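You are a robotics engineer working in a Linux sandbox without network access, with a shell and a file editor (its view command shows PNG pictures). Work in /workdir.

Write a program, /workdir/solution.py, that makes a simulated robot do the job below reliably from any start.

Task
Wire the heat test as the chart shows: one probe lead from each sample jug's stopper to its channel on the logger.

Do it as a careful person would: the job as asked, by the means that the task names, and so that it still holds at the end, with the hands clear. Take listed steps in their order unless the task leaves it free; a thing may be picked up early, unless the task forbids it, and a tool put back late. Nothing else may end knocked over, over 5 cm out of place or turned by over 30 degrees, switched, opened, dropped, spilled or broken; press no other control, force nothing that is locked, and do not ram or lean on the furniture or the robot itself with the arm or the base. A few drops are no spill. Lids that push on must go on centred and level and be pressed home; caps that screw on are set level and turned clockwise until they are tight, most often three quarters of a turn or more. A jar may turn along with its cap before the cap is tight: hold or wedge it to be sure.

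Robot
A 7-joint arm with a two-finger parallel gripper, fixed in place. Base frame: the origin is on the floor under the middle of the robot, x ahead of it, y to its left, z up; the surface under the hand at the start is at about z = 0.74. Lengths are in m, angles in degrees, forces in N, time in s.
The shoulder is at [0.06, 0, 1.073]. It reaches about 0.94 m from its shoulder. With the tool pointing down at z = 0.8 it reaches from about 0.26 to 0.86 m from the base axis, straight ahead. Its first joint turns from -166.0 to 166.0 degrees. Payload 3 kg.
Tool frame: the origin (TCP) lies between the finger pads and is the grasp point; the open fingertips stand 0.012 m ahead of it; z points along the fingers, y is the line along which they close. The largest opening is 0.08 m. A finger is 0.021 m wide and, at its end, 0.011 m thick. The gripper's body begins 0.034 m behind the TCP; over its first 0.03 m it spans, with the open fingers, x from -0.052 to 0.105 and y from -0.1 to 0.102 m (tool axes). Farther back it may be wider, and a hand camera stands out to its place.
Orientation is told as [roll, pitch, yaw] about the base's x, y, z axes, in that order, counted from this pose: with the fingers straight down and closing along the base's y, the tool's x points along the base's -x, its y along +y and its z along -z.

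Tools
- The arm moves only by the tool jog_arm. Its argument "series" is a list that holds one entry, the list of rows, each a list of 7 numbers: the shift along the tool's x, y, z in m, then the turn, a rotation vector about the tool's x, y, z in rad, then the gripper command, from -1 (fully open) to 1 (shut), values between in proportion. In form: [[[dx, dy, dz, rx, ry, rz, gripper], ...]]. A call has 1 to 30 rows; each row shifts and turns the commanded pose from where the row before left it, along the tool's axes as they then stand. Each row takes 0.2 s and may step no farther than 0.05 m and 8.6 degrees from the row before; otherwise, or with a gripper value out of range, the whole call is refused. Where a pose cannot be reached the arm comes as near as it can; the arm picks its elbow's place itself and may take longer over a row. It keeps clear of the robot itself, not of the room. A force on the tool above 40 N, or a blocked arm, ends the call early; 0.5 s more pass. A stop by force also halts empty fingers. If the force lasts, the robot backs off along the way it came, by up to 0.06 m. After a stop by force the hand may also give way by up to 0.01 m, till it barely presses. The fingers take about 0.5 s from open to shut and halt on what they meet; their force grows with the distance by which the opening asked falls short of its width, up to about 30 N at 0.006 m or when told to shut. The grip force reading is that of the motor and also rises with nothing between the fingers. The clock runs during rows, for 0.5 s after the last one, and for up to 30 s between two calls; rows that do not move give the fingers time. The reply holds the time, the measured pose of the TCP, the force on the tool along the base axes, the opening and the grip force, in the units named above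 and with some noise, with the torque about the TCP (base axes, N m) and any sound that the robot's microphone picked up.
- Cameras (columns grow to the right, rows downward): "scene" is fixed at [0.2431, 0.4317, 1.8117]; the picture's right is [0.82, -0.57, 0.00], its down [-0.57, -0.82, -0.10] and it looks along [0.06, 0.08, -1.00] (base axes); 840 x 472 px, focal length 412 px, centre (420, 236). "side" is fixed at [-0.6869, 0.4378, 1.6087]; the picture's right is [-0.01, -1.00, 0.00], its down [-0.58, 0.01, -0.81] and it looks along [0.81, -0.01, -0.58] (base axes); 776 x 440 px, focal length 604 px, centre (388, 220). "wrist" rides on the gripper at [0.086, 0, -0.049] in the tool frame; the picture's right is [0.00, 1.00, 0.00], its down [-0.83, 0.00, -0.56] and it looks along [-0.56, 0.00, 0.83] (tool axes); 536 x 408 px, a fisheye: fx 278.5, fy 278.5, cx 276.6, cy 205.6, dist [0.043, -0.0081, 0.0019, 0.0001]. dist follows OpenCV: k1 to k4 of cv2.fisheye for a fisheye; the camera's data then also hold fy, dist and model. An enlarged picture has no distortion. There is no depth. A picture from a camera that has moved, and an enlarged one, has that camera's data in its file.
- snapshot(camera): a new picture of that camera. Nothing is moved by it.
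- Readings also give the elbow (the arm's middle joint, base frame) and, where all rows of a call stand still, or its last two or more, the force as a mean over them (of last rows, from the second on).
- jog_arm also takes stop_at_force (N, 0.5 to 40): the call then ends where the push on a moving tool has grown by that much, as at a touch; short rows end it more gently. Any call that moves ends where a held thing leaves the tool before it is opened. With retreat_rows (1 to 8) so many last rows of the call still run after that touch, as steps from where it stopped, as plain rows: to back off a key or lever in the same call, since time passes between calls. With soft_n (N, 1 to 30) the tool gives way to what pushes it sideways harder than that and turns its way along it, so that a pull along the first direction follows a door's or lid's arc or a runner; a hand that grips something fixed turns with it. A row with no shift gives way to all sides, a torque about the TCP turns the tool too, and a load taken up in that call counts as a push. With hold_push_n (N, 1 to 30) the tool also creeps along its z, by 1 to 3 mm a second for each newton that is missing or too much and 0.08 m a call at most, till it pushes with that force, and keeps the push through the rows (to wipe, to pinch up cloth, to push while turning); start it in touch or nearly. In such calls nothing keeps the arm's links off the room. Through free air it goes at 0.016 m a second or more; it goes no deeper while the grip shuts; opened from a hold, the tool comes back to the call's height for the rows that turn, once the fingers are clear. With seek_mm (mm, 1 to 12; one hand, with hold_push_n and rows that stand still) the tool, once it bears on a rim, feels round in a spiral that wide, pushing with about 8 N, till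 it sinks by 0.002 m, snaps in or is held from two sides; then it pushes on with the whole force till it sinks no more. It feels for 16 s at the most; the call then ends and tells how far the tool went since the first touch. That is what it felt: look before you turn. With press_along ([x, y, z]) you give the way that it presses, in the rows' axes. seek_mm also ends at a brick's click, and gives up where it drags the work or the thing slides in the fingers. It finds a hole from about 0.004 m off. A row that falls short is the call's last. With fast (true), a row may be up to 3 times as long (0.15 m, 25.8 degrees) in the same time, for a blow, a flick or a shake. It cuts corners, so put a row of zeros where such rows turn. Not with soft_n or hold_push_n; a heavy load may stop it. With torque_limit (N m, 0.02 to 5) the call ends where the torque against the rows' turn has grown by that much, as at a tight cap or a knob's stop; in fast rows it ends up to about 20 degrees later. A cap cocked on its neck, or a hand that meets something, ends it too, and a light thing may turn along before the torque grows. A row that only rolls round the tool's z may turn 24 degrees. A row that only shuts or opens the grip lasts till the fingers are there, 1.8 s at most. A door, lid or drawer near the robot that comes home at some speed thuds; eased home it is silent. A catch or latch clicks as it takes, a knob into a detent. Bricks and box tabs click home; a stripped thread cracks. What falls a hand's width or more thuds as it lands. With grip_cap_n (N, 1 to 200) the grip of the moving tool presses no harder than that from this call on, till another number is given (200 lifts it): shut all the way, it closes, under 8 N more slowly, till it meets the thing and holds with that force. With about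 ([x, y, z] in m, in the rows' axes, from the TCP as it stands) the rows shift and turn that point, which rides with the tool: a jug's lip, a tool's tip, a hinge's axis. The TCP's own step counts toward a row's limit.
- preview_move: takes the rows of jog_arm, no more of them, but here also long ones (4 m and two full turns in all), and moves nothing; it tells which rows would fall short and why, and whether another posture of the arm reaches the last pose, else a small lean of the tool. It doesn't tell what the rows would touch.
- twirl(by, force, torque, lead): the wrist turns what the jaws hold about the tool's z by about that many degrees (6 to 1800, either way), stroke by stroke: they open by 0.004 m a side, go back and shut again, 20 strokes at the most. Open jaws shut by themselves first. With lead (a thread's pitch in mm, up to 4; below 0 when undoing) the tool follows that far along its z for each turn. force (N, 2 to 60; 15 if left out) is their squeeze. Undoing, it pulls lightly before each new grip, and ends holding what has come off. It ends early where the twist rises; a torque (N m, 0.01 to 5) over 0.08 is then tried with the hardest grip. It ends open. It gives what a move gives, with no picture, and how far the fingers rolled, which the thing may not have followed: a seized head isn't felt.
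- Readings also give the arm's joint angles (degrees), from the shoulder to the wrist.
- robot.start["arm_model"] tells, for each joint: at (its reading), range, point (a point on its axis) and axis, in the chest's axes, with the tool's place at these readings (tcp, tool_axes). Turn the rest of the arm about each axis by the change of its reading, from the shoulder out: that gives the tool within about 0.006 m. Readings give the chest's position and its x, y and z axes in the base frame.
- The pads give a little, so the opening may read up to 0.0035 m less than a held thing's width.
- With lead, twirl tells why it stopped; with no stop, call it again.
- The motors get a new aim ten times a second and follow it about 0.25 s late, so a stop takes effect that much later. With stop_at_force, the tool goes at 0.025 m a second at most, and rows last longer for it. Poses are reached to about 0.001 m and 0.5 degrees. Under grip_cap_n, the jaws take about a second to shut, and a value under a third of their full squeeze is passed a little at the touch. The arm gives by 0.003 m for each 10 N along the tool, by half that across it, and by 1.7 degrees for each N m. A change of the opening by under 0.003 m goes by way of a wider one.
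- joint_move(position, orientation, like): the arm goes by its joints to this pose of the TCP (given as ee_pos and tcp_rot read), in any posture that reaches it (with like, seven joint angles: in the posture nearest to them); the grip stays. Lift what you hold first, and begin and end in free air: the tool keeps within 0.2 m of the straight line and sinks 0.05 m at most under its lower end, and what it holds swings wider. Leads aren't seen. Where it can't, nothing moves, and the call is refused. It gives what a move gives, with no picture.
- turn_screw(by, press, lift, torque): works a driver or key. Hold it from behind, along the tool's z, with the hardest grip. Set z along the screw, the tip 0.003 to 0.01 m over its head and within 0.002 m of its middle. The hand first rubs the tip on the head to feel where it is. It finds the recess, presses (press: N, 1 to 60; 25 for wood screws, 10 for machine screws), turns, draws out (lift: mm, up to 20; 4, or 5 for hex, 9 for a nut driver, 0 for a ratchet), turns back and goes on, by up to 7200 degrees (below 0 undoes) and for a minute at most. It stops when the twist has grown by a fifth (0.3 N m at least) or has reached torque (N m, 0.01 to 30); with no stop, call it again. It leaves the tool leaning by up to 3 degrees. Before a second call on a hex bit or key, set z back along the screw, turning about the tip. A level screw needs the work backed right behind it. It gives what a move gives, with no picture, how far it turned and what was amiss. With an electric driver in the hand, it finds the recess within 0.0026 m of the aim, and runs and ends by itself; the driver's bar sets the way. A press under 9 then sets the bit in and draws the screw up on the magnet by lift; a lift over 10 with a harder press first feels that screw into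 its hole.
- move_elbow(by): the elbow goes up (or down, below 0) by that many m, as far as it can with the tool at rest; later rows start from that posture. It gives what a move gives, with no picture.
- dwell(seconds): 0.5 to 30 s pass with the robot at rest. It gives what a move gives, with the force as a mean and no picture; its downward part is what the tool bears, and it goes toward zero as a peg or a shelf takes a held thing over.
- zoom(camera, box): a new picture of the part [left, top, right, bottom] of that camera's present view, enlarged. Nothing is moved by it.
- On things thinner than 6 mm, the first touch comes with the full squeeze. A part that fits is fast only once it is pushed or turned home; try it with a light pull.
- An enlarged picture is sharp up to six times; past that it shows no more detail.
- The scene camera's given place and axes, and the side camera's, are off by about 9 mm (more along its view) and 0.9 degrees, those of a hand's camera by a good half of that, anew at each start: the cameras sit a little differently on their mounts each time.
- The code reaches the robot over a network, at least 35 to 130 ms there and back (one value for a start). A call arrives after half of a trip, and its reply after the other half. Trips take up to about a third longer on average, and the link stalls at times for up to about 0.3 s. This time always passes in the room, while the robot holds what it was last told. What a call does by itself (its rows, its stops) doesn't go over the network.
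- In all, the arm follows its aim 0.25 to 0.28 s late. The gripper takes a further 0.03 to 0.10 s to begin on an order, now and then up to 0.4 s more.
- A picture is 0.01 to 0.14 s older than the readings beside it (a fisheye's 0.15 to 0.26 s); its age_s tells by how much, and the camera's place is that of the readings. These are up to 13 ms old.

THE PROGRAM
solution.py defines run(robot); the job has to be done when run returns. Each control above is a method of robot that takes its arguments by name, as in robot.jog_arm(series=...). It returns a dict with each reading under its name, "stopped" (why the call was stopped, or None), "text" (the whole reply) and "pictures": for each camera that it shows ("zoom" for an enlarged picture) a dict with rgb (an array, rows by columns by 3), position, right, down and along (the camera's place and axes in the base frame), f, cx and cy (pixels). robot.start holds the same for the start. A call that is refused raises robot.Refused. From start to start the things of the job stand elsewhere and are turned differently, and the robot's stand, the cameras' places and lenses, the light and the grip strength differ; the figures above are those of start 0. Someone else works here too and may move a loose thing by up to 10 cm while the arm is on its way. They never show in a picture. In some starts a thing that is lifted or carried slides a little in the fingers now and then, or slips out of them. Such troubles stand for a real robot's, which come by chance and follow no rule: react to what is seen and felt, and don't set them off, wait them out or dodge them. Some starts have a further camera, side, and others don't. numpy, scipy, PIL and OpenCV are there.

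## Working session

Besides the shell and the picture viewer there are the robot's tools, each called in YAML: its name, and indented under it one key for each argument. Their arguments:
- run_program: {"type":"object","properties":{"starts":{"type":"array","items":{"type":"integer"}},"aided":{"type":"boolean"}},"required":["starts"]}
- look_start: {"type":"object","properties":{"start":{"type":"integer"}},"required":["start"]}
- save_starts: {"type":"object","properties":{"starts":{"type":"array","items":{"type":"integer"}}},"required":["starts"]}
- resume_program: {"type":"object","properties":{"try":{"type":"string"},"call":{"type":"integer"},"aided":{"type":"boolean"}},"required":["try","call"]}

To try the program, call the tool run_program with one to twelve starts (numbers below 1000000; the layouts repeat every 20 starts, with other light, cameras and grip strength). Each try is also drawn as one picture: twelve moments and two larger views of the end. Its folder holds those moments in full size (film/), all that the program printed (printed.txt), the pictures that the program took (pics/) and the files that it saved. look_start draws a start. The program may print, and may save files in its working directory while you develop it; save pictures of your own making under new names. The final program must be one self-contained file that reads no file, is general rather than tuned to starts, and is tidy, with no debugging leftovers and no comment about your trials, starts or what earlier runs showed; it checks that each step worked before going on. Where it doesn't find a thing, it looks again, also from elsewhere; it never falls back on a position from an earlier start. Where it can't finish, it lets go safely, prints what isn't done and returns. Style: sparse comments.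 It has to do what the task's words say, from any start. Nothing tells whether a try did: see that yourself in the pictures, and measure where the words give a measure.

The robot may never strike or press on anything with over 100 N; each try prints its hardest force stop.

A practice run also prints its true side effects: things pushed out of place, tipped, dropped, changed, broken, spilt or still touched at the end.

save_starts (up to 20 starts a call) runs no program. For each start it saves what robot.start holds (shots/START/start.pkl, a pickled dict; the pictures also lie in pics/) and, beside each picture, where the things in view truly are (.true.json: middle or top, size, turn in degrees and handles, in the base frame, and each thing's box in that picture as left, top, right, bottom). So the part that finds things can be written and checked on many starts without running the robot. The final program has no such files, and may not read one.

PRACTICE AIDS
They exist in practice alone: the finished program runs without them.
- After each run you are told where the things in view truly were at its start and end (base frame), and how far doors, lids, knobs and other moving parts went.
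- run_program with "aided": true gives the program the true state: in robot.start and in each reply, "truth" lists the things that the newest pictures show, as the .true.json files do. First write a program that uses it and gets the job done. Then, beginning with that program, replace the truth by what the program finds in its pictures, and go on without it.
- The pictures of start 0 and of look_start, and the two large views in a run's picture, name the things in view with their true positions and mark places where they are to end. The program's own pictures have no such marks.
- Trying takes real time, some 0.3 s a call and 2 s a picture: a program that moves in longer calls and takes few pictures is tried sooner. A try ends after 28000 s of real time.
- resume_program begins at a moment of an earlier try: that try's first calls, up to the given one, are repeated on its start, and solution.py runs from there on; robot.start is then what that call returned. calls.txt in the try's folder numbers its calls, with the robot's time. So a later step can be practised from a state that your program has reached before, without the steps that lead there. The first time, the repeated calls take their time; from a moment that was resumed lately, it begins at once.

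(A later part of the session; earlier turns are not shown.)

run_program:
  starts: [0,1,2,3,4,5,6,7,8,9]

```text
start 0: the program ran to its end; ended at 53 s after 52 calls; force stops 0; side effects: none; picture: runs/012_start0/film.png
truly, at the start (base frame, m): probe lead middle [0.082, 0.586, 0.743]; temperature probe middle [0.221, 0.435, 0.746], turned 49.0 degrees; jack plug middle [0.239, 0.486, 0.746], turned 49.0 degrees; probe lead middle [0.07, 0.678, 0.743]; temperature probe middle [0.236, 0.57, 0.746], turned 51.0 degrees; jack plug middle [0.251, 0.622, 0.746], turned 76.0 degrees; probe lead middle [0.432, 0.225, 0.743]; temperature probe middle [0.255, 0.34, 0.746], turned 52.0 degrees; jack plug middle [0.313, 0.36, 0.746], turned 44.0 degrees; probe lead middle [0.481, 0.247, 0.743]; temperature probe middle [0.378, 0.426, 0.746], turned -157.0 degrees; jack plug middle [0.433, 0.424, 0.746], turned -157.0 degrees; sample jug middle [0.711, 0.349, 0.862], turned -129.0 degrees; sample jug middle [0.594, 0.459, 0.862], turned -135.0 degrees
truly, at the end (base frame, m): probe lead middle [0.082, 0.586, 0.743]; temperature probe middle [0.221, 0.435, 0.746], turned 49.0 degrees; jack plug middle [0.239, 0.486, 0.746], turned 49.0 degrees; probe lead middle [0.07, 0.678, 0.743]; temperature probe middle [0.236, 0.57, 0.746], turned 51.0 degrees; jack plug middle [0.251, 0.622, 0.746], turned 76.0 degrees; probe lead middle [0.432, 0.225, 0.743]; temperature probe middle [0.255, 0.34, 0.746], turned 52.0 degrees; jack plug middle [0.313, 0.36, 0.746], turned 44.0 degrees; probe lead middle [0.481, 0.247, 0.743]; temperature probe middle [0.378, 0.426, 0.746], turned -157.0 degrees; jack plug middle [0.433, 0.424, 0.746], turned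 -157.0 degrees; sample jug middle [0.711, 0.349, 0.862], turned -129.0 degrees; sample jug middle [0.594, 0.459, 0.862], turned -135.0 degrees
logger [0.4234 0.5417 0.776 ] 45.40100750105772
[[0.18, 0.046], [-0.183, 0.045], [0.346, 0.052], [-0.35, 0.015]]
6 4 [-3.1365 -2.3168  4.6697 -1.8759 -0.2944  6.475 ] 0.07 [0.424  0.5377 0.776 ] 45.06

start 1: the program ran to its end; ended at 54 s after 52 calls; force stops 0; side effects: none; picture: runs/012_start1/film.png
truly, at the start (base frame, m): probe lead middle [-0.092, 0.566, 0.705]; temperature probe middle [0.079, 0.476, 0.746], turned -105.0 degrees; jack plug middle [0.075, 0.534, 0.746], turned -104.0 degrees; probe lead middle [0.142, 0.632, 0.742]; temperature probe middle [0.244, 0.484, 0.746], turned -170.0 degrees; jack plug middle [0.29, 0.514, 0.746], turned 146.0 degrees; probe lead middle [0.444, 0.152, 0.742]; temperature probe middle [0.295, 0.292, 0.746], turned -143.0 degrees; jack plug middle [0.346, 0.312, 0.746], turned -148.0 degrees; probe lead middle [0.537, 0.227, 0.742]; temperature probe middle [0.397, 0.34, 0.746], turned -115.0 degrees; jack plug middle [0.43, 0.384, 0.746], turned -126.0 degrees; sample jug middle [0.287, 0.712, 0.862], turned -139.0 degrees
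truly, at the end (base frame, m): probe lead middle [-0.092, 0.566, 0.705]; temperature probe middle [0.079, 0.476, 0.746], turned -105.0 degrees; jack plug middle [0.075, 0.534, 0.746], turned -104.0 degrees; probe lead middle [0.142, 0.632, 0.742]; temperature probe middle [0.244, 0.484, 0.746], turned -170.0 degrees; jack plug middle [0.29, 0.514, 0.746], turned 146.0 degrees; probe lead middle [0.444, 0.152, 0.742]; temperature probe middle [0.295, 0.292, 0.746], turned -143.0 degrees; jack plug middle [0.346, 0.312, 0.746], turned -148.0 degrees; probe lead middle [0.537, 0.227, 0.742]; temperature probe middle [0.397, 0.34, 0.746], turned -115.0 degrees; jack plug middle [0.43, 0.384, 0.746], turned -126.0 degrees; sample jug middle [0.635, 0.336, 0.862], turned -141.0 degrees; sample jug middle [0.526, 0.455, 0.862], turned -135.0 degrees
logger [0.351  0.5434 0.776 ] 44.58758218361299
[[-0.336, 0.044], [0.178, 0.044], [-0.169, 0.058], [0.332, 0.037]]
6 4 [-4.0133 -1.0458 -6.0204  1.9797 -4.4267 -8.3252] 0.07 [0.3537 0.5369 0.7759] 45.0

start 2: the program ran to its end; ended at 54 s after 51 calls; force stops 0; side effects: none; picture: runs/012_start2/film.png
truly, at the start (base frame, m): probe lead middle [-0.016, 0.513, 0.732]; temperature probe middle [0.144, 0.387, 0.746], turned -118.0 degrees; jack plug middle [0.153, 0.442, 0.746], turned -118.0 degrees; probe lead middle [0.1, 0.585, 0.742]; temperature probe middle [0.242, 0.437, 0.746], turned -130.0 degrees; jack plug middle [0.261, 0.489, 0.746], turned 82.0 degrees; probe lead middle [0.444, 0.093, 0.743]; temperature probe middle [0.299, 0.238, 0.746], turned -145.0 degrees; jack plug middle [0.352, 0.254, 0.746], turned 33.0 degrees; probe lead middle [0.446, 0.184, 0.743]; temperature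 probe middle [0.373, 0.37, 0.746], turned 24.0 degrees; jack plug middle [0.426, 0.373, 0.746], turned 18.0 degrees; sample jug middle [0.559, 0.429, 0.862], turned -133.0 degrees; sample jug middle [0.684, 0.319, 0.862], turned -134.0 degrees
truly, at the end (base frame, m): probe lead middle [-0.016, 0.513, 0.732]; temperature probe middle [0.144, 0.387, 0.746], turned -118.0 degrees; jack plug middle [0.153, 0.442, 0.746], turned -118.0 degrees; probe lead middle [0.1, 0.585, 0.742]; temperature probe middle [0.242, 0.437, 0.746], turned -130.0 degrees; jack plug middle [0.261, 0.489, 0.746], turned 82.0 degrees; probe lead middle [0.444, 0.093, 0.743]; temperature probe middle [0.299, 0.238, 0.746], turned -145.0 degrees; jack plug middle [0.352, 0.254, 0.746], turned 33.0 degrees; probe lead middle [0.446, 0.184, 0.743]; temperature probe middle [0.373, 0.37, 0.746], turned 24.0 degrees; jack plug middle [0.426, 0.373, 0.746], turned 18.0 degrees; sample jug middle [0.684, 0.319, 0.862], turned -134.0 degrees; sample jug middle [0.559, 0.429, 0.862], turned -133.0 degrees
logger [0.3936 0.5001 0.776 ] 44.35005864985567
[[-0.184, 0.045], [0.176, 0.05], [-0.339, 0.045], [0.341, 0.061]]
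6 4 [ 6.6006 -4.2023  4.8735 -4.9222 -4.2227 -7.3793] 0.1 [0.3888 0.5015 0.7754] 44.93

start 3: the program ran to its end; ended at 54 s after 52 calls; force stops 0; side effects: none; picture: runs/012_start3/film.png
truly, at the start (base frame, m): probe lead middle [0.022, 0.595, 0.742]; temperature probe middle [0.125, 0.419, 0.746], turned -144.0 degrees; jack plug middle [0.156, 0.464, 0.746], turned 68.0 degrees; probe lead middle [0.137, 0.665, 0.742]; temperature probe middle [0.263, 0.503, 0.746], turned -136.0 degrees; jack plug middle [0.287, 0.553, 0.746], turned 76.0 degrees; probe lead middle [0.521, 0.17, 0.742]; temperature probe middle [0.34, 0.266, 0.746], turned -127.0 degrees; jack plug middle [0.384, 0.298, 0.746], turned -133.0 degrees; probe lead middle [0.458, 0.289, 0.742]; temperature probe middle [0.275, 0.381, 0.746], turned -126.0 degrees; jack plug middle [0.318, 0.414, 0.746], turned -131.0 degrees; sample jug middle [0.271, 0.71, 0.862], turned -135.0 degrees; sample jug middle [0.165, 0.816, 0.862], turned -135.0 degrees
truly, at the end (base frame, m): probe lead middle [0.022, 0.595, 0.742]; temperature probe middle [0.125, 0.419, 0.746], turned -144.0 degrees; jack plug middle [0.156, 0.464, 0.746], turned 68.0 degrees; probe lead middle [0.137, 0.665, 0.742]; temperature probe middle [0.263, 0.503, 0.746], turned -136.0 degrees; jack plug middle [0.287, 0.553, 0.746], turned 76.0 degrees; probe lead middle [0.521, 0.17, 0.742]; temperature probe middle [0.34, 0.266, 0.746], turned -127.0 degrees; jack plug middle [0.384, 0.298, 0.746], turned -133.0 degrees; probe lead middle [0.458, 0.289, 0.742]; temperature probe middle [0.275, 0.381, 0.746], turned -126.0 degrees; jack plug middle [0.318, 0.414, 0.746], turned -131.0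 degrees; sample jug middle [0.633, 0.333, 0.862], turned -139.0 degrees; sample jug middle [0.526, 0.455, 0.862], turned -135.0 degrees
logger [0.3527 0.5393 0.776 ] 45.32070884522364
[[-0.331, 0.045], [0.182, 0.045], [-0.179, 0.045], [0.342, 0.035]]
6 4 [ 3.5124 -0.2381 -0.2873  1.9382 -9.9904  4.1024] 0.07 [0.353 0.537 0.776] 45.1

start 4: the program ran to its end; ended at 55 s after 51 calls; force stops 0; side effects: none; picture: runs/012_start4/film.png
truly, at the start (base frame, m): probe lead middle [0.004, 0.618, 0.742]; temperature probe middle [0.138, 0.464, 0.746], turned -133.0 degrees; jack plug middle [0.16, 0.515, 0.746], turned 79.0 degrees; probe lead middle [0.136, 0.612, 0.742]; temperature probe middle [0.256, 0.452, 0.746], turned -144.0 degrees; jack plug middle [0.287, 0.497, 0.746], turned 116.0 degrees; probe lead middle [0.383, 0.126, 0.739]; temperature probe middle [0.257, 0.287, 0.746], turned 30.0 degrees; jack plug middle [0.311, 0.298, 0.746], turned 30.0 degrees; probe lead middle [0.533, 0.24, 0.742]; temperature probe middle [0.392, 0.368, 0.746], turned -127.0 degrees; jack plug middle [0.433, 0.404, 0.746], turned -141.0 degrees; sample jug middle [0.712, 0.271, 0.862], turned -137.0 degrees; sample jug middle [0.595, 0.399, 0.862], turned -129.0 degrees
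truly, at the end (base frame, m): probe lead middle [0.004, 0.618, 0.742]; temperature probe middle [0.138, 0.464, 0.746], turned -133.0 degrees; jack plug middle [0.16, 0.515, 0.746], turned 79.0 degrees; probe lead middle [0.136, 0.612, 0.742]; temperature probe middle [0.256, 0.452, 0.746], turned -144.0 degrees; jack plug middle [0.287, 0.497, 0.746], turned 116.0 degrees; probe lead middle [0.383, 0.126, 0.739]; temperature probe middle [0.257, 0.287, 0.746], turned 30.0 degrees; jack plug middle [0.311, 0.298, 0.746], turned 30.0 degrees; probe lead middle [0.533, 0.24, 0.742]; temperature probe middle [0.392, 0.368, 0.746], turned -127.0 degrees; jack plug middle [0.433, 0.404, 0.746], turned -141.0 degrees; sample jug middle [0.712, 0.271, 0.862], turned -137.0 degrees; sample jug middle [0.595, 0.399, 0.862], turned -129.0 degrees
logger [0.4232 0.4723 0.776 ] 46.51722947499776
[[0.171, 0.052], [-0.17, 0.041], [-0.329, 0.007], [0.341, 0.044]]
6 4 [-0.9616 -2.7812 -7.4969 -1.2981 -3.3394 17.2032] 0.09 [0.4237 0.4667 0.7759] 44.95

start 5: the program ran to its end; ended at 55 s after 52 calls; force stops 0; side effects: none; picture: runs/012_start5/film.png
truly, at the start (base frame, m): probe lead middle [0.011, 0.677, 0.742]; temperature probe middle [0.14, 0.519, 0.746], turned -135.0 degrees; jack plug middle [0.163, 0.568, 0.746], turned 63.0 degrees; probe lead middle [0.131, 0.634, 0.742]; temperature probe middle [0.243, 0.496, 0.746], turned -167.0 degrees; jack plug middle [0.287, 0.529, 0.746], turned 118.0 degrees; probe lead middle [0.474, 0.141, 0.742]; temperature probe middle [0.301, 0.25, 0.746], turned -131.0 degrees; jack plug middle [0.348, 0.279, 0.746], turned -137.0 degrees; probe lead middle [0.504, 0.275, 0.742]; temperature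 probe middle [0.328, 0.378, 0.746], turned -130.0 degrees; jack plug middle [0.373, 0.409, 0.746], turned -135.0 degrees
truly, at the end (base frame, m): probe lead middle [0.011, 0.677, 0.742]; temperature probe middle [0.14, 0.519, 0.746], turned -135.0 degrees; jack plug middle [0.163, 0.568, 0.746], turned 63.0 degrees; probe lead middle [0.131, 0.634, 0.742]; temperature probe middle [0.243, 0.496, 0.746], turned -167.0 degrees; jack plug middle [0.287, 0.529, 0.746], turned 118.0 degrees; probe lead middle [0.474, 0.141, 0.742]; temperature probe middle [0.301, 0.25, 0.746], turned -131.0 degrees; jack plug middle [0.348, 0.279, 0.746], turned -137.0 degrees; probe lead middle [0.504, 0.275, 0.742]; temperature probe middle [0.328, 0.378, 0.746], turned -130.0 degrees; jack plug middle [0.373, 0.409, 0.746], turned -135.0 degrees; sample jug middle [0.522, 0.458, 0.862], turned -136.0 degrees; sample jug middle [0.653, 0.364, 0.862], turned -136.0 degrees
logger [0.3524 0.538  0.776 ] 45.243272254988305
[[-0.33, 0.057], [0.171, 0.042], [0.325, 0.066], [-0.176, 0.044]]
6 4 [ 0.0584  1.085  -7.1533 -0.0227 -1.9528 -1.8339] 0.09 [0.353  0.5376 0.7757] 45.05

start 6: the program ran to its end; ended at 56 s after 52 calls; force stops 0; side effects: none; picture: runs/012_start6/film.png
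truly, at the start (base frame, m): probe lead middle [0.069, 0.414, 0.716]; temperature probe middle [0.232, 0.3, 0.746], turned -113.0 degrees; jack plug middle [0.236, 0.355, 0.746], turned -112.0 degrees; probe lead middle [0.145, 0.582, 0.742]; temperature probe middle [0.267, 0.418, 0.746], turned -138.0 degrees; jack plug middle [0.292, 0.467, 0.746], turned 75.0 degrees; probe lead middle [0.581, 0.044, 0.742]; temperature probe middle [0.444, 0.14, 0.746], turned -103.0 degrees; jack plug middle [0.466, 0.191, 0.746], turned -117.0 degrees; probe lead middle [0.552, 0.207, 0.742]; temperature probe middle [0.373, 0.307, 0.746], turned -128.0 degrees; jack plug middle [0.418, 0.338, 0.746], turned -134.0 degrees; sample jug middle [0.393, 0.605, 0.862], turned -138.0 degrees; sample jug middle [0.632, 0.349, 0.862], turned -135.0 degrees; sample jug middle [0.282, 0.726, 0.862], turned -137.0 degrees; sample jug middle [0.746, 0.236, 0.862], turned -136.0 degrees
truly, at the end (base frame, m): probe lead middle [0.069, 0.414, 0.716]; temperature probe middle [0.232, 0.3, 0.746], turned -113.0 degrees; jack plug middle [0.236, 0.355, 0.746], turned -112.0 degrees; probe lead middle [0.145, 0.582, 0.742]; temperature probe middle [0.267, 0.418, 0.746], turned -138.0 degrees; jack plug middle [0.292, 0.467, 0.746], turned 75.0 degrees; probe lead middle [0.581, 0.044, 0.742]; temperature probe middle [0.444, 0.14, 0.746], turned -103.0 degrees; jack plug middle [0.466, 0.191, 0.746], turned -117.0 degrees; probe lead middle [0.552, 0.207, 0.742]; temperature probe middle [0.373, 0.307, 0.746], turned -128.0 degrees; jack plug middle [0.418, 0.338, 0.746], turned -134.0 degrees; sample jug middle [0.746, 0.236, 0.862], turned -136.0 degrees; sample jug middle [0.632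, 0.349, 0.862], turned -135.0 degrees
logger [0.4607 0.4342 0.776 ] 45.1322186526444
[[-0.167, 0.056], [0.332, 0.044], [-0.328, 0.063], [0.177, 0.044]]
6 4 [ 0.7382  1.0027 -8.1314  5.4405 -3.9384  3.3362] 0.08 [0.4602 0.4318 0.7758] 44.83

start 7: the program ran to its end; ended at 53 s after 51 calls; force stops 0; side effects: none; picture: runs/012_start7/film.png
truly, at the start (base frame, m): probe lead middle [0.043, 0.546, 0.742]; temperature probe middle [0.18, 0.394, 0.746], turned -132.0 degrees; jack plug middle [0.201, 0.445, 0.746], turned 80.0 degrees; probe lead middle [0.23, 0.514, 0.742]; temperature probe middle [0.31, 0.344, 0.746], turned -172.0 degrees; jack plug middle [0.358, 0.371, 0.746], turned 152.0 degrees; probe lead middle [0.482, 0.07, 0.742]; temperature probe middle [0.322, 0.197, 0.746], turned -138.0 degrees; jack plug middle [0.371, 0.221, 0.746], turned -143.0 degrees; probe lead middle [0.598, 0.164, 0.742]; temperature probe middle [0.428, 0.278, 0.746], turned -133.0 degrees; jack plug middle [0.476, 0.306, 0.746], turned -138.0 degrees; sample jug middle [0.632, 0.349, 0.862], turned -135.0 degrees; sample jug middle [0.377, 0.604, 0.862], turned -135.0 degrees; sample jug middle [0.74, 0.225, 0.862], turned -138.0 degrees
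truly, at the end (base frame, m): probe lead middle [0.043, 0.546, 0.742]; temperature probe middle [0.18, 0.394, 0.746], turned -132.0 degrees; jack plug middle [0.201, 0.445, 0.746], turned 80.0 degrees; probe lead middle [0.23, 0.514, 0.742]; temperature probe middle [0.31, 0.344, 0.746], turned -172.0 degrees; jack plug middle [0.358, 0.371, 0.746], turned 152.0 degrees; probe lead middle [0.482, 0.07, 0.742]; temperature probe middle [0.322, 0.197, 0.746], turned -138.0 degrees; jack plug middle [0.371, 0.221, 0.746], turned -143.0 degrees; probe lead middle [0.598, 0.164, 0.742]; temperature probe middle [0.428, 0.278, 0.746], turned -133.0 degrees; jack plug middle [0.476, 0.306, 0.746], turned -138.0 degrees; sample jug middle [0.74, 0.225, 0.862], turned -138.0 degrees; sample jug middle [0.632, 0.349, 0.862], turned -135.0 degrees
logger [0.456  0.4316 0.776 ] 44.92464013628862
[[0.173, 0.045], [-0.323, 0.047], [-0.172, 0.045], [0.33, 0.034]]
6 4 [ -3.478    1.5888 -13.1585   0.1077   1.4608   1.5714] 0.12 [0.4596 0.4309 0.7759] 44.85

start 8: the program ran to its end; ended at 58 s after 52 calls; force stops 0; side effects: none; picture: runs/012_start8/film.png
truly, at the start (base frame, m): probe lead middle [0.03, 0.613, 0.742]; temperature probe middle [0.176, 0.471, 0.746], turned -128.0 degrees; jack plug middle [0.194, 0.523, 0.746], turned 84.0 degrees; probe lead middle [0.167, 0.611, 0.742]; temperature probe middle [0.28, 0.441, 0.746], turned -141.0 degrees; jack plug middle [0.308, 0.488, 0.746], turned 72.0 degrees; probe lead middle [0.509, 0.238, 0.743]; temperature probe middle [0.322, 0.323, 0.746], turned 60.0 degrees; jack plug middle [0.366, 0.358, 0.746], turned 60.0 degrees; probe lead middle [0.549, 0.318, 0.743]; temperature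 probe middle [0.399, 0.456, 0.746], turned 38.0 degrees; jack plug middle [0.449, 0.478, 0.746], turned -142.0 degrees; sample jug middle [0.597, 0.455, 0.862], turned -135.0 degrees; sample jug middle [0.703, 0.349, 0.862], turned -135.0 degrees
truly, at the end (base frame, m): probe lead middle [0.03, 0.613, 0.742]; temperature probe middle [0.176, 0.471, 0.746], turned -128.0 degrees; jack plug middle [0.194, 0.523, 0.746], turned 84.0 degrees; probe lead middle [0.167, 0.611, 0.742]; temperature probe middle [0.28, 0.441, 0.746], turned -141.0 degrees; jack plug middle [0.308, 0.488, 0.746], turned 72.0 degrees; probe lead middle [0.509, 0.238, 0.743]; temperature probe middle [0.322, 0.323, 0.746], turned 60.0 degrees; jack plug middle [0.366, 0.358, 0.746], turned 60.0 degrees; probe lead middle [0.549, 0.318, 0.743]; temperature probe middle [0.399, 0.456, 0.746], turned 38.0 degrees; jack plug middle [0.449, 0.478, 0.746], turned -142.0 degrees; sample jug middle [0.703, 0.349, 0.862], turned -135.0 degrees; sample jug middle [0.597, 0.455, 0.862], turned -135.0 degrees
logger [0.4202 0.5322 0.776 ] 44.54243751438324
[[-0.182, 0.046], [0.18, 0.046], [-0.341, 0.053], [0.329, 0.047]]
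6 4 [ 2.3076  2.5697  4.0755 -5.505  -2.5595 -5.3269] 0.11 [0.4232 0.5376 0.7759] 45.08

start 9: the program ran to its end; ended at 55 s after 52 calls; force stops 0; side effects: none; picture: runs/012_start9/film.png
truly, at the start (base frame, m): probe lead middle [0.128, 0.567, 0.743]; temperature probe middle [0.205, 0.384, 0.746], turned 37.0 degrees; jack plug middle [0.243, 0.416, 0.746], turned 25.0 degrees; probe lead middle [0.09, 0.635, 0.743]; temperature probe middle [0.235, 0.489, 0.746], turned -131.0 degrees; jack plug middle [0.249, 0.542, 0.746], turned -134.0 degrees; probe lead middle [0.514, 0.145, 0.744]; temperature probe middle [0.337, 0.25, 0.746], turned -120.0 degrees; jack plug middle [0.385, 0.278, 0.746], turned -113.0 degrees; probe lead middle [0.439, 0.179, 0.742]; temperature probe middle [0.32, 0.352, 0.746], turned -180.0 degrees; jack plug middle [0.379, 0.348, 0.746], turned -151.0 degrees; sample jug middle [0.195, 0.781, 0.862], turned -135.0 degrees; sample jug middle [0.307, 0.675, 0.862], turned -135.0 degrees
truly, at the end (base frame, m): probe lead middle [0.128, 0.567, 0.743]; temperature probe middle [0.205, 0.384, 0.746], turned 37.0 degrees; jack plug middle [0.243, 0.416, 0.746], turned 25.0 degrees; probe lead middle [0.09, 0.635, 0.743]; temperature probe middle [0.235, 0.489, 0.746], turned -131.0 degrees; jack plug middle [0.249, 0.542, 0.746], turned -134.0 degrees; probe lead middle [0.514, 0.145, 0.744]; temperature probe middle [0.337, 0.25, 0.746], turned -120.0 degrees; jack plug middle [0.385, 0.278, 0.746], turned -113.0 degrees; probe lead middle [0.439, 0.179, 0.742]; temperature probe middle [0.32, 0.352, 0.746], turned -180.0 degrees; jack plug middle [0.379, 0.348, 0.746], turned -151.0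 degrees; sample jug middle [0.667, 0.314, 0.862], turned -135.0 degrees; sample jug middle [0.561, 0.42, 0.862], turned -135.0 degrees
logger [0.3826 0.5027 0.776 ] 44.79407382834508
[[-0.177, 0.046], [-0.333, 0.043], [0.179, 0.046], [0.323, 0.046]]
6 4 [  1.7159   1.9327  -2.1927  -1.4422 -12.4802  -1.7045] 0.14 [0.3888 0.5023 0.7758] 44.92
```

run_program:
  starts: [10,11,12,13,14,15,16,17,18,19]

```text
start 10: the program ran to its end; ended at 54 s after 52 calls; force stops 0; side effects: none; picture: runs/013_start10/film.png
truly, at the start (base frame, m): probe lead middle [0.109, 0.597, 0.743]; temperature probe middle [0.229, 0.436, 0.746], turned 45.0 degrees; jack plug middle [0.26, 0.48, 0.746], turned 45.0 degrees; probe lead middle [0.117, 0.643, 0.743]; temperature probe middle [0.28, 0.522, 0.746], turned 57.0 degrees; jack plug middle [0.292, 0.574, 0.746], turned 88.0 degrees; probe lead middle [0.527, 0.138, 0.742]; temperature probe middle [0.367, 0.264, 0.746], turned -138.0 degrees; jack plug middle [0.416, 0.288, 0.746], turned -143.0 degrees; probe lead middle [0.525, 0.339, 0.742]; temperature probe middle [0.346, 0.437, 0.746], turned -128.0 degrees; jack plug middle [0.391, 0.469, 0.746], turned -133.0 degrees
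truly, at the end (base frame, m): probe lead middle [0.109, 0.597, 0.743]; temperature probe middle [0.229, 0.436, 0.746], turned 45.0 degrees; jack plug middle [0.26, 0.48, 0.746], turned 45.0 degrees; probe lead middle [0.117, 0.643, 0.743]; temperature probe middle [0.28, 0.522, 0.746], turned 57.0 degrees; jack plug middle [0.292, 0.574, 0.746], turned 88.0 degrees; probe lead middle [0.527, 0.138, 0.742]; temperature probe middle [0.367, 0.264, 0.746], turned -138.0 degrees; jack plug middle [0.416, 0.288, 0.746], turned -143.0 degrees; probe lead middle [0.525, 0.339, 0.742]; temperature probe middle [0.346, 0.437, 0.746], turned -128.0 degrees; jack plug middle [0.391, 0.469, 0.746], turned -133.0 degrees; sample jug middle [0.703, 0.349, 0.862], turned -135.0 degrees; sample jug middle [0.597, 0.455, 0.862], turned -135.0 degrees
logger [0.4171 0.5399 0.776 ] 44.66425371330427
[[-0.18, 0.045], [0.18, 0.046], [-0.344, 0.045], [0.329, 0.047]]
6 4 [-5.552   3.6813  1.2566  4.9201 -3.1755 -2.0336] 0.08 [0.4242 0.5376 0.7752] 45.01

start 11: the program ran to its end; ended at 51 s after 51 calls; force stops 0; side effects: none; picture: runs/013_start11/film.png
truly, at the start (base frame, m): probe lead middle [0.036, 0.449, 0.719]; temperature probe middle [0.211, 0.354, 0.746], turned -107.0 degrees; jack plug middle [0.209, 0.409, 0.746], turned -107.0 degrees; probe lead middle [0.177, 0.593, 0.742]; temperature probe middle [0.284, 0.456, 0.746], turned -172.0 degrees; jack plug middle [0.331, 0.484, 0.746], turned 130.0 degrees; probe lead middle [0.58, 0.07, 0.742]; temperature probe middle [0.405, 0.177, 0.746], turned -134.0 degrees; jack plug middle [0.451, 0.206, 0.746], turned -140.0 degrees; probe lead middle [0.533, 0.209, 0.742]; temperature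 probe middle [0.36, 0.296, 0.746], turned -113.0 degrees; jack plug middle [0.393, 0.34, 0.746], turned -132.0 degrees; sample jug middle [0.728, 0.215, 0.862], turned -141.0 degrees; sample jug middle [0.632, 0.349, 0.862], turned -135.0 degrees
truly, at the end (base frame, m): probe lead middle [0.036, 0.449, 0.719]; temperature probe middle [0.211, 0.354, 0.746], turned -107.0 degrees; jack plug middle [0.209, 0.409, 0.746], turned -107.0 degrees; probe lead middle [0.177, 0.593, 0.742]; temperature probe middle [0.284, 0.456, 0.746], turned -172.0 degrees; jack plug middle [0.331, 0.484, 0.746], turned 130.0 degrees; probe lead middle [0.58, 0.07, 0.742]; temperature probe middle [0.405, 0.177, 0.746], turned -134.0 degrees; jack plug middle [0.451, 0.206, 0.746], turned -140.0 degrees; probe lead middle [0.533, 0.209, 0.742]; temperature probe middle [0.36, 0.296, 0.746], turned -113.0 degrees; jack plug middle [0.393, 0.34, 0.746], turned -132.0 degrees; sample jug middle [0.728, 0.215, 0.862], turned -141.0 degrees; sample jug middle [0.632, 0.349, 0.862], turned -135.0 degrees
logger [0.4606 0.4351 0.776 ] 45.107913650790486
[[0.183, 0.043], [-0.178, 0.047], [-0.334, 0.044], [0.344, 0.016]]
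6 4 [ 0.6259  0.0988  2.6792  5.118  -3.8165  0.7881] 0.16 [0.459  0.4315 0.7757] 44.97

start 12: the program ran to its end; ended at 54 s after 51 calls; force stops 0; side effects: none; picture: runs/013_start12/film.png
truly, at the start (base frame, m): probe lead middle [0.012, 0.547, 0.742]; temperature probe middle [0.176, 0.425, 0.746], turned -121.0 degrees; jack plug middle [0.187, 0.479, 0.746], turned 93.0 degrees; probe lead middle [0.164, 0.602, 0.742]; temperature probe middle [0.281, 0.457, 0.746], turned -160.0 degrees; jack plug middle [0.321, 0.494, 0.746], turned 128.0 degrees; probe lead middle [0.374, 0.109, 0.715]; temperature probe middle [0.271, 0.278, 0.746], turned 20.0 degrees; jack plug middle [0.327, 0.278, 0.746], turned 19.0 degrees; probe lead middle [0.555, 0.21, 0.742]; temperature probe middle [0.405, 0.32, 0.746], turned -117.0 degrees; jack plug middle [0.439, 0.363, 0.746], turned -132.0 degrees; sample jug middle [0.597, 0.385, 0.862], turned -135.0 degrees; sample jug middle [0.713, 0.273, 0.862], turned -136.0 degrees
truly, at the end (base frame, m): probe lead middle [0.012, 0.547, 0.742]; temperature probe middle [0.176, 0.425, 0.746], turned -121.0 degrees; jack plug middle [0.187, 0.479, 0.746], turned 93.0 degrees; probe lead middle [0.164, 0.602, 0.742]; temperature probe middle [0.281, 0.457, 0.746], turned -160.0 degrees; jack plug middle [0.321, 0.494, 0.746], turned 128.0 degrees; probe lead middle [0.374, 0.109, 0.715]; temperature probe middle [0.271, 0.278, 0.746], turned 20.0 degrees; jack plug middle [0.327, 0.278, 0.746], turned 19.0 degrees; probe lead middle [0.555, 0.21, 0.742]; temperature probe middle [0.405, 0.32, 0.746], turned -117.0 degrees; jack plug middle [0.439, 0.363, 0.746], turned -132.0 degrees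; sample jug middle [0.713, 0.273, 0.862], turned -136.0 degrees; sample jug middle [0.597, 0.385, 0.862], turned -135.0 degrees
logger [0.4218 0.4586 0.776 ] 45.08066941772288
[[-0.18, 0.048], [0.179, 0.047], [0.34, 0.05]]
6 4 [ 2.9316  1.2576  1.2061 -6.5114  1.4419 -0.2969] 0.1 [0.4234 0.4658 0.7757] 44.95

start 13: the program ran to its end; ended at 56 s after 53 calls; force stops 0; side effects: none; picture: runs/013_start13/film.png
truly, at the start (base frame, m): probe lead middle [-0.06, 0.64, 0.735]; temperature probe middle [0.114, 0.532, 0.746], turned -112.0 degrees; jack plug middle [0.115, 0.583, 0.746], turned -118.0 degrees; probe lead middle [0.11, 0.648, 0.742]; temperature probe middle [0.25, 0.499, 0.746], turned -133.0 degrees; jack plug middle [0.27, 0.551, 0.746], turned 95.0 degrees; probe lead middle [0.337, 0.214, 0.711]; temperature probe middle [0.255, 0.392, 0.746], turned 12.0 degrees; jack plug middle [0.313, 0.385, 0.746], turned 12.0 degrees; probe lead middle [0.498, 0.204, 0.742]; temperature probe middle [0.407, 0.386, 0.746], turned -163.0 degrees; jack plug middle [0.461, 0.387, 0.746], turned -168.0 degrees; sample jug middle [0.561, 0.491, 0.862], turned -135.0 degrees; sample jug middle [0.652, 0.354, 0.862], turned -138.0 degrees
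truly, at the end (base frame, m): probe lead middle [-0.06, 0.64, 0.735]; temperature probe middle [0.114, 0.532, 0.746], turned -112.0 degrees; jack plug middle [0.115, 0.583, 0.746], turned -118.0 degrees; probe lead middle [0.11, 0.648, 0.742]; temperature probe middle [0.25, 0.499, 0.746], turned -133.0 degrees; jack plug middle [0.27, 0.551, 0.746], turned 95.0 degrees; probe lead middle [0.337, 0.214, 0.711]; temperature probe middle [0.255, 0.392, 0.746], turned 12.0 degrees; jack plug middle [0.313, 0.385, 0.746], turned 12.0 degrees; probe lead middle [0.498, 0.204, 0.742]; temperature probe middle [0.407, 0.386, 0.746], turned -163.0 degrees; jack plug middle [0.461, 0.387, 0.746], turned -168.0 degrees; sample jug middle [0.652, 0.354, 0.862], turned -138.0 degrees; sample jug middle [0.561, 0.491, 0.862], turned -135.0 degrees
logger [0.3876 0.5585 0.776 ] 45.439637688836505
[[-0.181, 0.049], [0.176, 0.047], [-0.328, 0.05], [0.336, 0.014]]
6 4 [  3.7728   2.1991   1.4763 -11.3516   7.4666   2.8958] 0.09 [0.3879 0.5724 0.7756] 44.85

start 14: the program ran to its end; ended at 52 s after 52 calls; force stops 0; side effects: none; picture: runs/013_start14/film.png
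truly, at the start (base frame, m): probe lead middle [0.065, 0.631, 0.742]; temperature probe middle [0.16, 0.45, 0.746], turned -146.0 degrees; jack plug middle [0.193, 0.495, 0.746], turned 66.0 degrees; probe lead middle [0.153, 0.665, 0.742]; temperature probe middle [0.259, 0.499, 0.746], turned -155.0 degrees; jack plug middle [0.297, 0.539, 0.746], turned 155.0 degrees; probe lead middle [0.561, 0.229, 0.742]; temperature probe middle [0.366, 0.291, 0.746], turned -117.0 degrees; jack plug middle [0.404, 0.331, 0.746], turned 162.0 degrees; probe lead middle [0.538, 0.316, 0.743]; temperature probe middle [0.384, 0.43, 0.746], turned -126.0 degrees; jack plug middle [0.426, 0.465, 0.746], turned -140.0 degrees
truly, at the end (base frame, m): probe lead middle [0.065, 0.631, 0.742]; temperature probe middle [0.16, 0.45, 0.746], turned -146.0 degrees; jack plug middle [0.193, 0.495, 0.746], turned 66.0 degrees; probe lead middle [0.153, 0.665, 0.742]; temperature probe middle [0.259, 0.499, 0.746], turned -155.0 degrees; jack plug middle [0.297, 0.539, 0.746], turned 155.0 degrees; probe lead middle [0.561, 0.229, 0.742]; temperature probe middle [0.366, 0.291, 0.746], turned -117.0 degrees; jack plug middle [0.404, 0.331, 0.746], turned 162.0 degrees; probe lead middle [0.538, 0.316, 0.743]; temperature probe middle [0.384, 0.43, 0.746], turned -126.0 degrees; jack plug middle [0.426, 0.465, 0.746], turned -140.0 degrees; sample jug middle [0.663, 0.363, 0.862], turned -133.0 degrees; sample jug middle [0.561, 0.491, 0.862], turned -135.0 degrees
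logger [0.3887 0.5746 0.776 ] 45.40773352215526
[[-0.182, 0.043], [0.185, 0.043], [0.349, 0.024]]
6 4 [ 0.3794 -0.0455  4.9868  2.7633 -3.4605 -1.6629] 0.12 [0.3888 0.5721 0.7754] 45.13

start 15: the program ran to its end; ended at 50 s after 50 calls; force stops 0; side effects: none; picture: runs/013_start15/film.png
truly, at the start (base frame, m): probe lead middle [0.04, 0.469, 0.739]; temperature probe middle [0.2, 0.342, 0.746], turned -120.0 degrees; jack plug middle [0.211, 0.396, 0.746], turned -120.0 degrees; probe lead middle [0.097, 0.703, 0.742]; temperature probe middle [0.241, 0.557, 0.746], turned -130.0 degrees; jack plug middle [0.259, 0.609, 0.746], turned 83.0 degrees; probe lead middle [0.406, 0.26, 0.742]; temperature probe middle [0.303, 0.42, 0.746], turned -144.0 degrees; jack plug middle [0.354, 0.441, 0.746], turned 156.0 degrees; probe lead middle [0.524, 0.25, 0.742]; temperature probe middle [0.375, 0.344, 0.746], turned -103.0 degrees; jack plug middle [0.4, 0.393, 0.746], turned -126.0 degrees; sample jug middle [0.597, 0.385, 0.862], turned -135.0 degrees; sample jug middle [0.399, 0.666, 0.862], turned -157.0 degrees; sample jug middle [0.251, 0.769, 0.862], turned -135.0 degrees
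truly, at the end (base frame, m): probe lead middle [0.04, 0.469, 0.739]; temperature probe middle [0.2, 0.342, 0.746], turned -120.0 degrees; jack plug middle [0.211, 0.396, 0.746], turned -120.0 degrees; probe lead middle [0.097, 0.703, 0.742]; temperature probe middle [0.241, 0.557, 0.746], turned -130.0 degrees; jack plug middle [0.259, 0.609, 0.746], turned 83.0 degrees; probe lead middle [0.406, 0.26, 0.742]; temperature probe middle [0.303, 0.42, 0.746], turned -144.0 degrees; jack plug middle [0.354, 0.441, 0.746], turned 156.0 degrees; probe lead middle [0.524, 0.25, 0.742]; temperature probe middle [0.375, 0.344, 0.746], turned -103.0 degrees; jack plug middle [0.4, 0.393, 0.746], turned -126.0 degrees; sample jug middle [0.712, 0.273, 0.862], turned -133.0 degrees; sample jug middle [0.597, 0.385, 0.862], turned -135.0 degrees
logger [0.4244 0.4727 0.776 ] 44.33441931313269
[[-0.166, 0.104], [-0.338, 0.07], [0.179, 0.045], [0.338, 0.049]]
6 4 [-2.3738  0.2542 -2.7161  6.3644 -1.995  -4.0602] 0.17 [0.4244 0.4674 0.776 ] 44.93

start 16: the program ran to its end; ended at 54 s after 52 calls; force stops 0; side effects: none; picture: runs/013_start16/film.png
truly, at the start (base frame, m): probe lead middle [0.062, 0.588, 0.742]; temperature probe middle [0.182, 0.423, 0.746], turned -122.0 degrees; jack plug middle [0.209, 0.472, 0.746], turned 60.0 degrees; probe lead middle [0.122, 0.453, 0.742]; temperature probe middle [0.296, 0.345, 0.746], turned -121.0 degrees; jack plug middle [0.302, 0.399, 0.746], turned -160.0 degrees; probe lead middle [0.613, 0.132, 0.742]; temperature probe middle [0.413, 0.174, 0.746], turned -112.0 degrees; jack plug middle [0.447, 0.218, 0.746], turned -112.0 degrees; probe lead middle [0.567, 0.22, 0.743]; temperature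 probe middle [0.409, 0.334, 0.746], turned -129.0 degrees; jack plug middle [0.453, 0.367, 0.746], turned -140.0 degrees; sample jug middle [0.354, 0.639, 0.862], turned -137.0 degrees; sample jug middle [0.236, 0.749, 0.862], turned -137.0 degrees
truly, at the end (base frame, m): probe lead middle [0.062, 0.588, 0.742]; temperature probe middle [0.182, 0.423, 0.746], turned -122.0 degrees; jack plug middle [0.209, 0.472, 0.746], turned 60.0 degrees; probe lead middle [0.122, 0.453, 0.742]; temperature probe middle [0.296, 0.345, 0.746], turned -121.0 degrees; jack plug middle [0.302, 0.399, 0.746], turned -160.0 degrees; probe lead middle [0.613, 0.132, 0.742]; temperature probe middle [0.413, 0.174, 0.746], turned -112.0 degrees; jack plug middle [0.447, 0.218, 0.746], turned -112.0 degrees; probe lead middle [0.567, 0.22, 0.743]; temperature probe middle [0.409, 0.334, 0.746], turned -129.0 degrees; jack plug middle [0.453, 0.367, 0.746], turned -140.0 degrees; sample jug middle [0.712, 0.276, 0.862], turned -137.0 degrees; sample jug middle [0.597, 0.385, 0.862], turned -135.0 degrees
logger [0.4333 0.4705 0.776 ] 44.64449672843275
[[-0.177, 0.052], [0.183, 0.043], [0.347, 0.048]]
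6 4 [-2.0947 -4.6001  3.9086  3.5128 11.5447 -3.9206] 0.11 [0.4243 0.4667 0.7761] 44.93

start 17: the program ran to its end; ended at 52 s after 53 calls; force stops 0; side effects: none; picture: runs/013_start17/film.png
truly, at the start (base frame, m): probe lead middle [0.151, 0.515, 0.741]; temperature probe middle [0.314, 0.392, 0.746], turned -120.0 degrees; jack plug middle [0.324, 0.446, 0.746], turned -120.0 degrees; probe lead middle [0.203, 0.672, 0.742]; temperature probe middle [0.356, 0.536, 0.746], turned -126.0 degrees; jack plug middle [0.371, 0.589, 0.746], turned 86.0 degrees; probe lead middle [0.601, 0.144, 0.743]; temperature probe middle [0.435, 0.268, 0.747], turned 49.0 degrees; jack plug middle [0.488, 0.284, 0.746], turned 32.0 degrees; probe lead middle [0.614, 0.17, 0.743]; temperature probe middle [0.522, 0.351, 0.746], turned 21.0 degrees; jack plug middle [0.576, 0.353, 0.746], turned 20.0 degrees; sample jug middle [0.458, 0.688, 0.862], turned -137.0 degrees; sample jug middle [0.317, 0.765, 0.862], turned -135.0 degrees; sample jug middle [0.703, 0.42, 0.862], turned -135.0 degrees
truly, at the end (base frame, m): probe lead middle [0.151, 0.515, 0.741]; temperature probe middle [0.314, 0.392, 0.746], turned -120.0 degrees; jack plug middle [0.324, 0.446, 0.746], turned -120.0 degrees; probe lead middle [0.203, 0.672, 0.742]; temperature probe middle [0.356, 0.536, 0.746], turned -126.0 degrees; jack plug middle [0.371, 0.589, 0.746], turned 86.0 degrees; probe lead middle [0.601, 0.144, 0.743]; temperature probe middle [0.435, 0.268, 0.747], turned 49.0 degrees; jack plug middle [0.488, 0.284, 0.746], turned 32.0 degrees; probe lead middle [0.614, 0.17, 0.743]; temperature probe middle [0.522, 0.351, 0.746], turned 21.0 degrees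; jack plug middle [0.576, 0.353, 0.746], turned 20.0 degrees; sample jug middle [0.809, 0.314, 0.862], turned -135.0 degrees; sample jug middle [0.703, 0.42, 0.862], turned -135.0 degrees
logger [0.5234 0.4945 0.776 ] 45.46546367213321
[[-0.18, 0.065], [0.181, 0.046], [-0.335, 0.021], [0.328, 0.045]]
6 4 [ 4.4     3.8846  1.5114 -8.5575 -7.397   2.087 ] 0.07 [0.5305 0.5018 0.7762] 44.97

start 18: the program ran to its end; ended at 56 s after 52 calls; force stops 0; side effects: none; picture: runs/013_start18/film.png
truly, at the start (base frame, m): probe lead middle [0.19, 0.606, 0.743]; temperature probe middle [0.236, 0.408, 0.746], turned 20.0 degrees; jack plug middle [0.28, 0.442, 0.746], turned 21.0 degrees; probe lead middle [0.181, 0.681, 0.743]; temperature probe middle [0.282, 0.503, 0.746], turned 30.0 degrees; jack plug middle [0.312, 0.548, 0.746], turned -144.0 degrees; probe lead middle [0.527, 0.189, 0.743]; temperature probe middle [0.351, 0.302, 0.746], turned 53.0 degrees; jack plug middle [0.406, 0.319, 0.746], turned 36.0 degrees; probe lead middle [0.507, 0.241, 0.743]; temperature probe middle [0.405, 0.415, 0.746], turned 31.0 degrees; jack plug middle [0.459, 0.423, 0.746], turned 23.0 degrees
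truly, at the end (base frame, m): probe lead middle [0.19, 0.606, 0.743]; temperature probe middle [0.236, 0.408, 0.746], turned 20.0 degrees; jack plug middle [0.28, 0.442, 0.746], turned 21.0 degrees; probe lead middle [0.181, 0.681, 0.743]; temperature probe middle [0.282, 0.503, 0.746], turned 30.0 degrees; jack plug middle [0.312, 0.548, 0.746], turned -144.0 degrees; probe lead middle [0.527, 0.189, 0.743]; temperature probe middle [0.351, 0.302, 0.746], turned 53.0 degrees; jack plug middle [0.406, 0.319, 0.746], turned 36.0 degrees; probe lead middle [0.507, 0.241, 0.743]; temperature probe middle [0.405, 0.415, 0.746], turned 31.0 degrees; jack plug middle [0.459, 0.423, 0.746], turned 23.0 degrees; sample jug middle [0.597, 0.455, 0.862], turned -135.0 degrees; sample jug middle [0.727, 0.367, 0.862], turned -132.0 degrees
logger [0.4268 0.5376 0.776 ] 44.51041645991334
[[0.181, 0.046], [-0.181, 0.045], [-0.341, 0.042], [0.336, 0.076]]
6 4 [ 3.3267 -1.4343 -0.2705 -1.5111 -0.662  -4.0992] 0.12 [0.4237 0.5383 0.7765] 45.01

start 19: the program ran to its end; ended at 51 s after 51 calls; force stops 0; side effects: none; picture: runs/013_start19/film.png
truly, at the start (base frame, m): probe lead middle [0.139, 0.697, 0.742]; temperature probe middle [0.204, 0.503, 0.746], turned -156.0 degrees; jack plug middle [0.243, 0.542, 0.746], turned 56.0 degrees; probe lead middle [0.253, 0.69, 0.742]; temperature probe middle [0.329, 0.5, 0.746], turned -153.0 degrees; jack plug middle [0.366, 0.541, 0.746], turned 60.0 degrees; probe lead middle [0.578, 0.219, 0.742]; temperature probe middle [0.405, 0.328, 0.746], turned -131.0 degrees; jack plug middle [0.451, 0.357, 0.746], turned -137.0 degrees; probe lead middle [0.615, 0.379, 0.788]; temperature probe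 middle [0.475, 0.428, 0.746], turned -113.0 degrees; jack plug middle [0.511, 0.469, 0.746], turned -113.0 degrees; sample jug middle [0.779, 0.342, 0.862], turned -130.0 degrees; sample jug middle [0.667, 0.455, 0.862], turned -135.0 degrees
truly, at the end (base frame, m): probe lead middle [0.139, 0.697, 0.742]; temperature probe middle [0.204, 0.503, 0.746], turned -156.0 degrees; jack plug middle [0.243, 0.542, 0.746], turned 56.0 degrees; probe lead middle [0.253, 0.69, 0.742]; temperature probe middle [0.329, 0.5, 0.746], turned -153.0 degrees; jack plug middle [0.366, 0.541, 0.746], turned 60.0 degrees; probe lead middle [0.578, 0.219, 0.742]; temperature probe middle [0.405, 0.328, 0.746], turned -131.0 degrees; jack plug middle [0.451, 0.357, 0.746], turned -137.0 degrees; probe lead middle [0.615, 0.379, 0.788]; temperature probe middle [0.475, 0.428, 0.746], turned -113.0 degrees; jack plug middle [0.511, 0.469, 0.746], turned -113.0 degrees; sample jug middle [0.779, 0.342, 0.862], turned -130.0 degrees; sample jug middle [0.667, 0.455, 0.862], turned -135.0 degrees
logger [0.4921 0.5384 0.776 ] 45.08125543668153
[[-0.178, 0.053], [0.185, 0.044], [0.347, 0.042]]
6 4 [-1.6513  2.7604  7.2204  3.5683 -1.6689 -1.4296] 0.08 [0.4948 0.5368 0.7762] 44.9
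```

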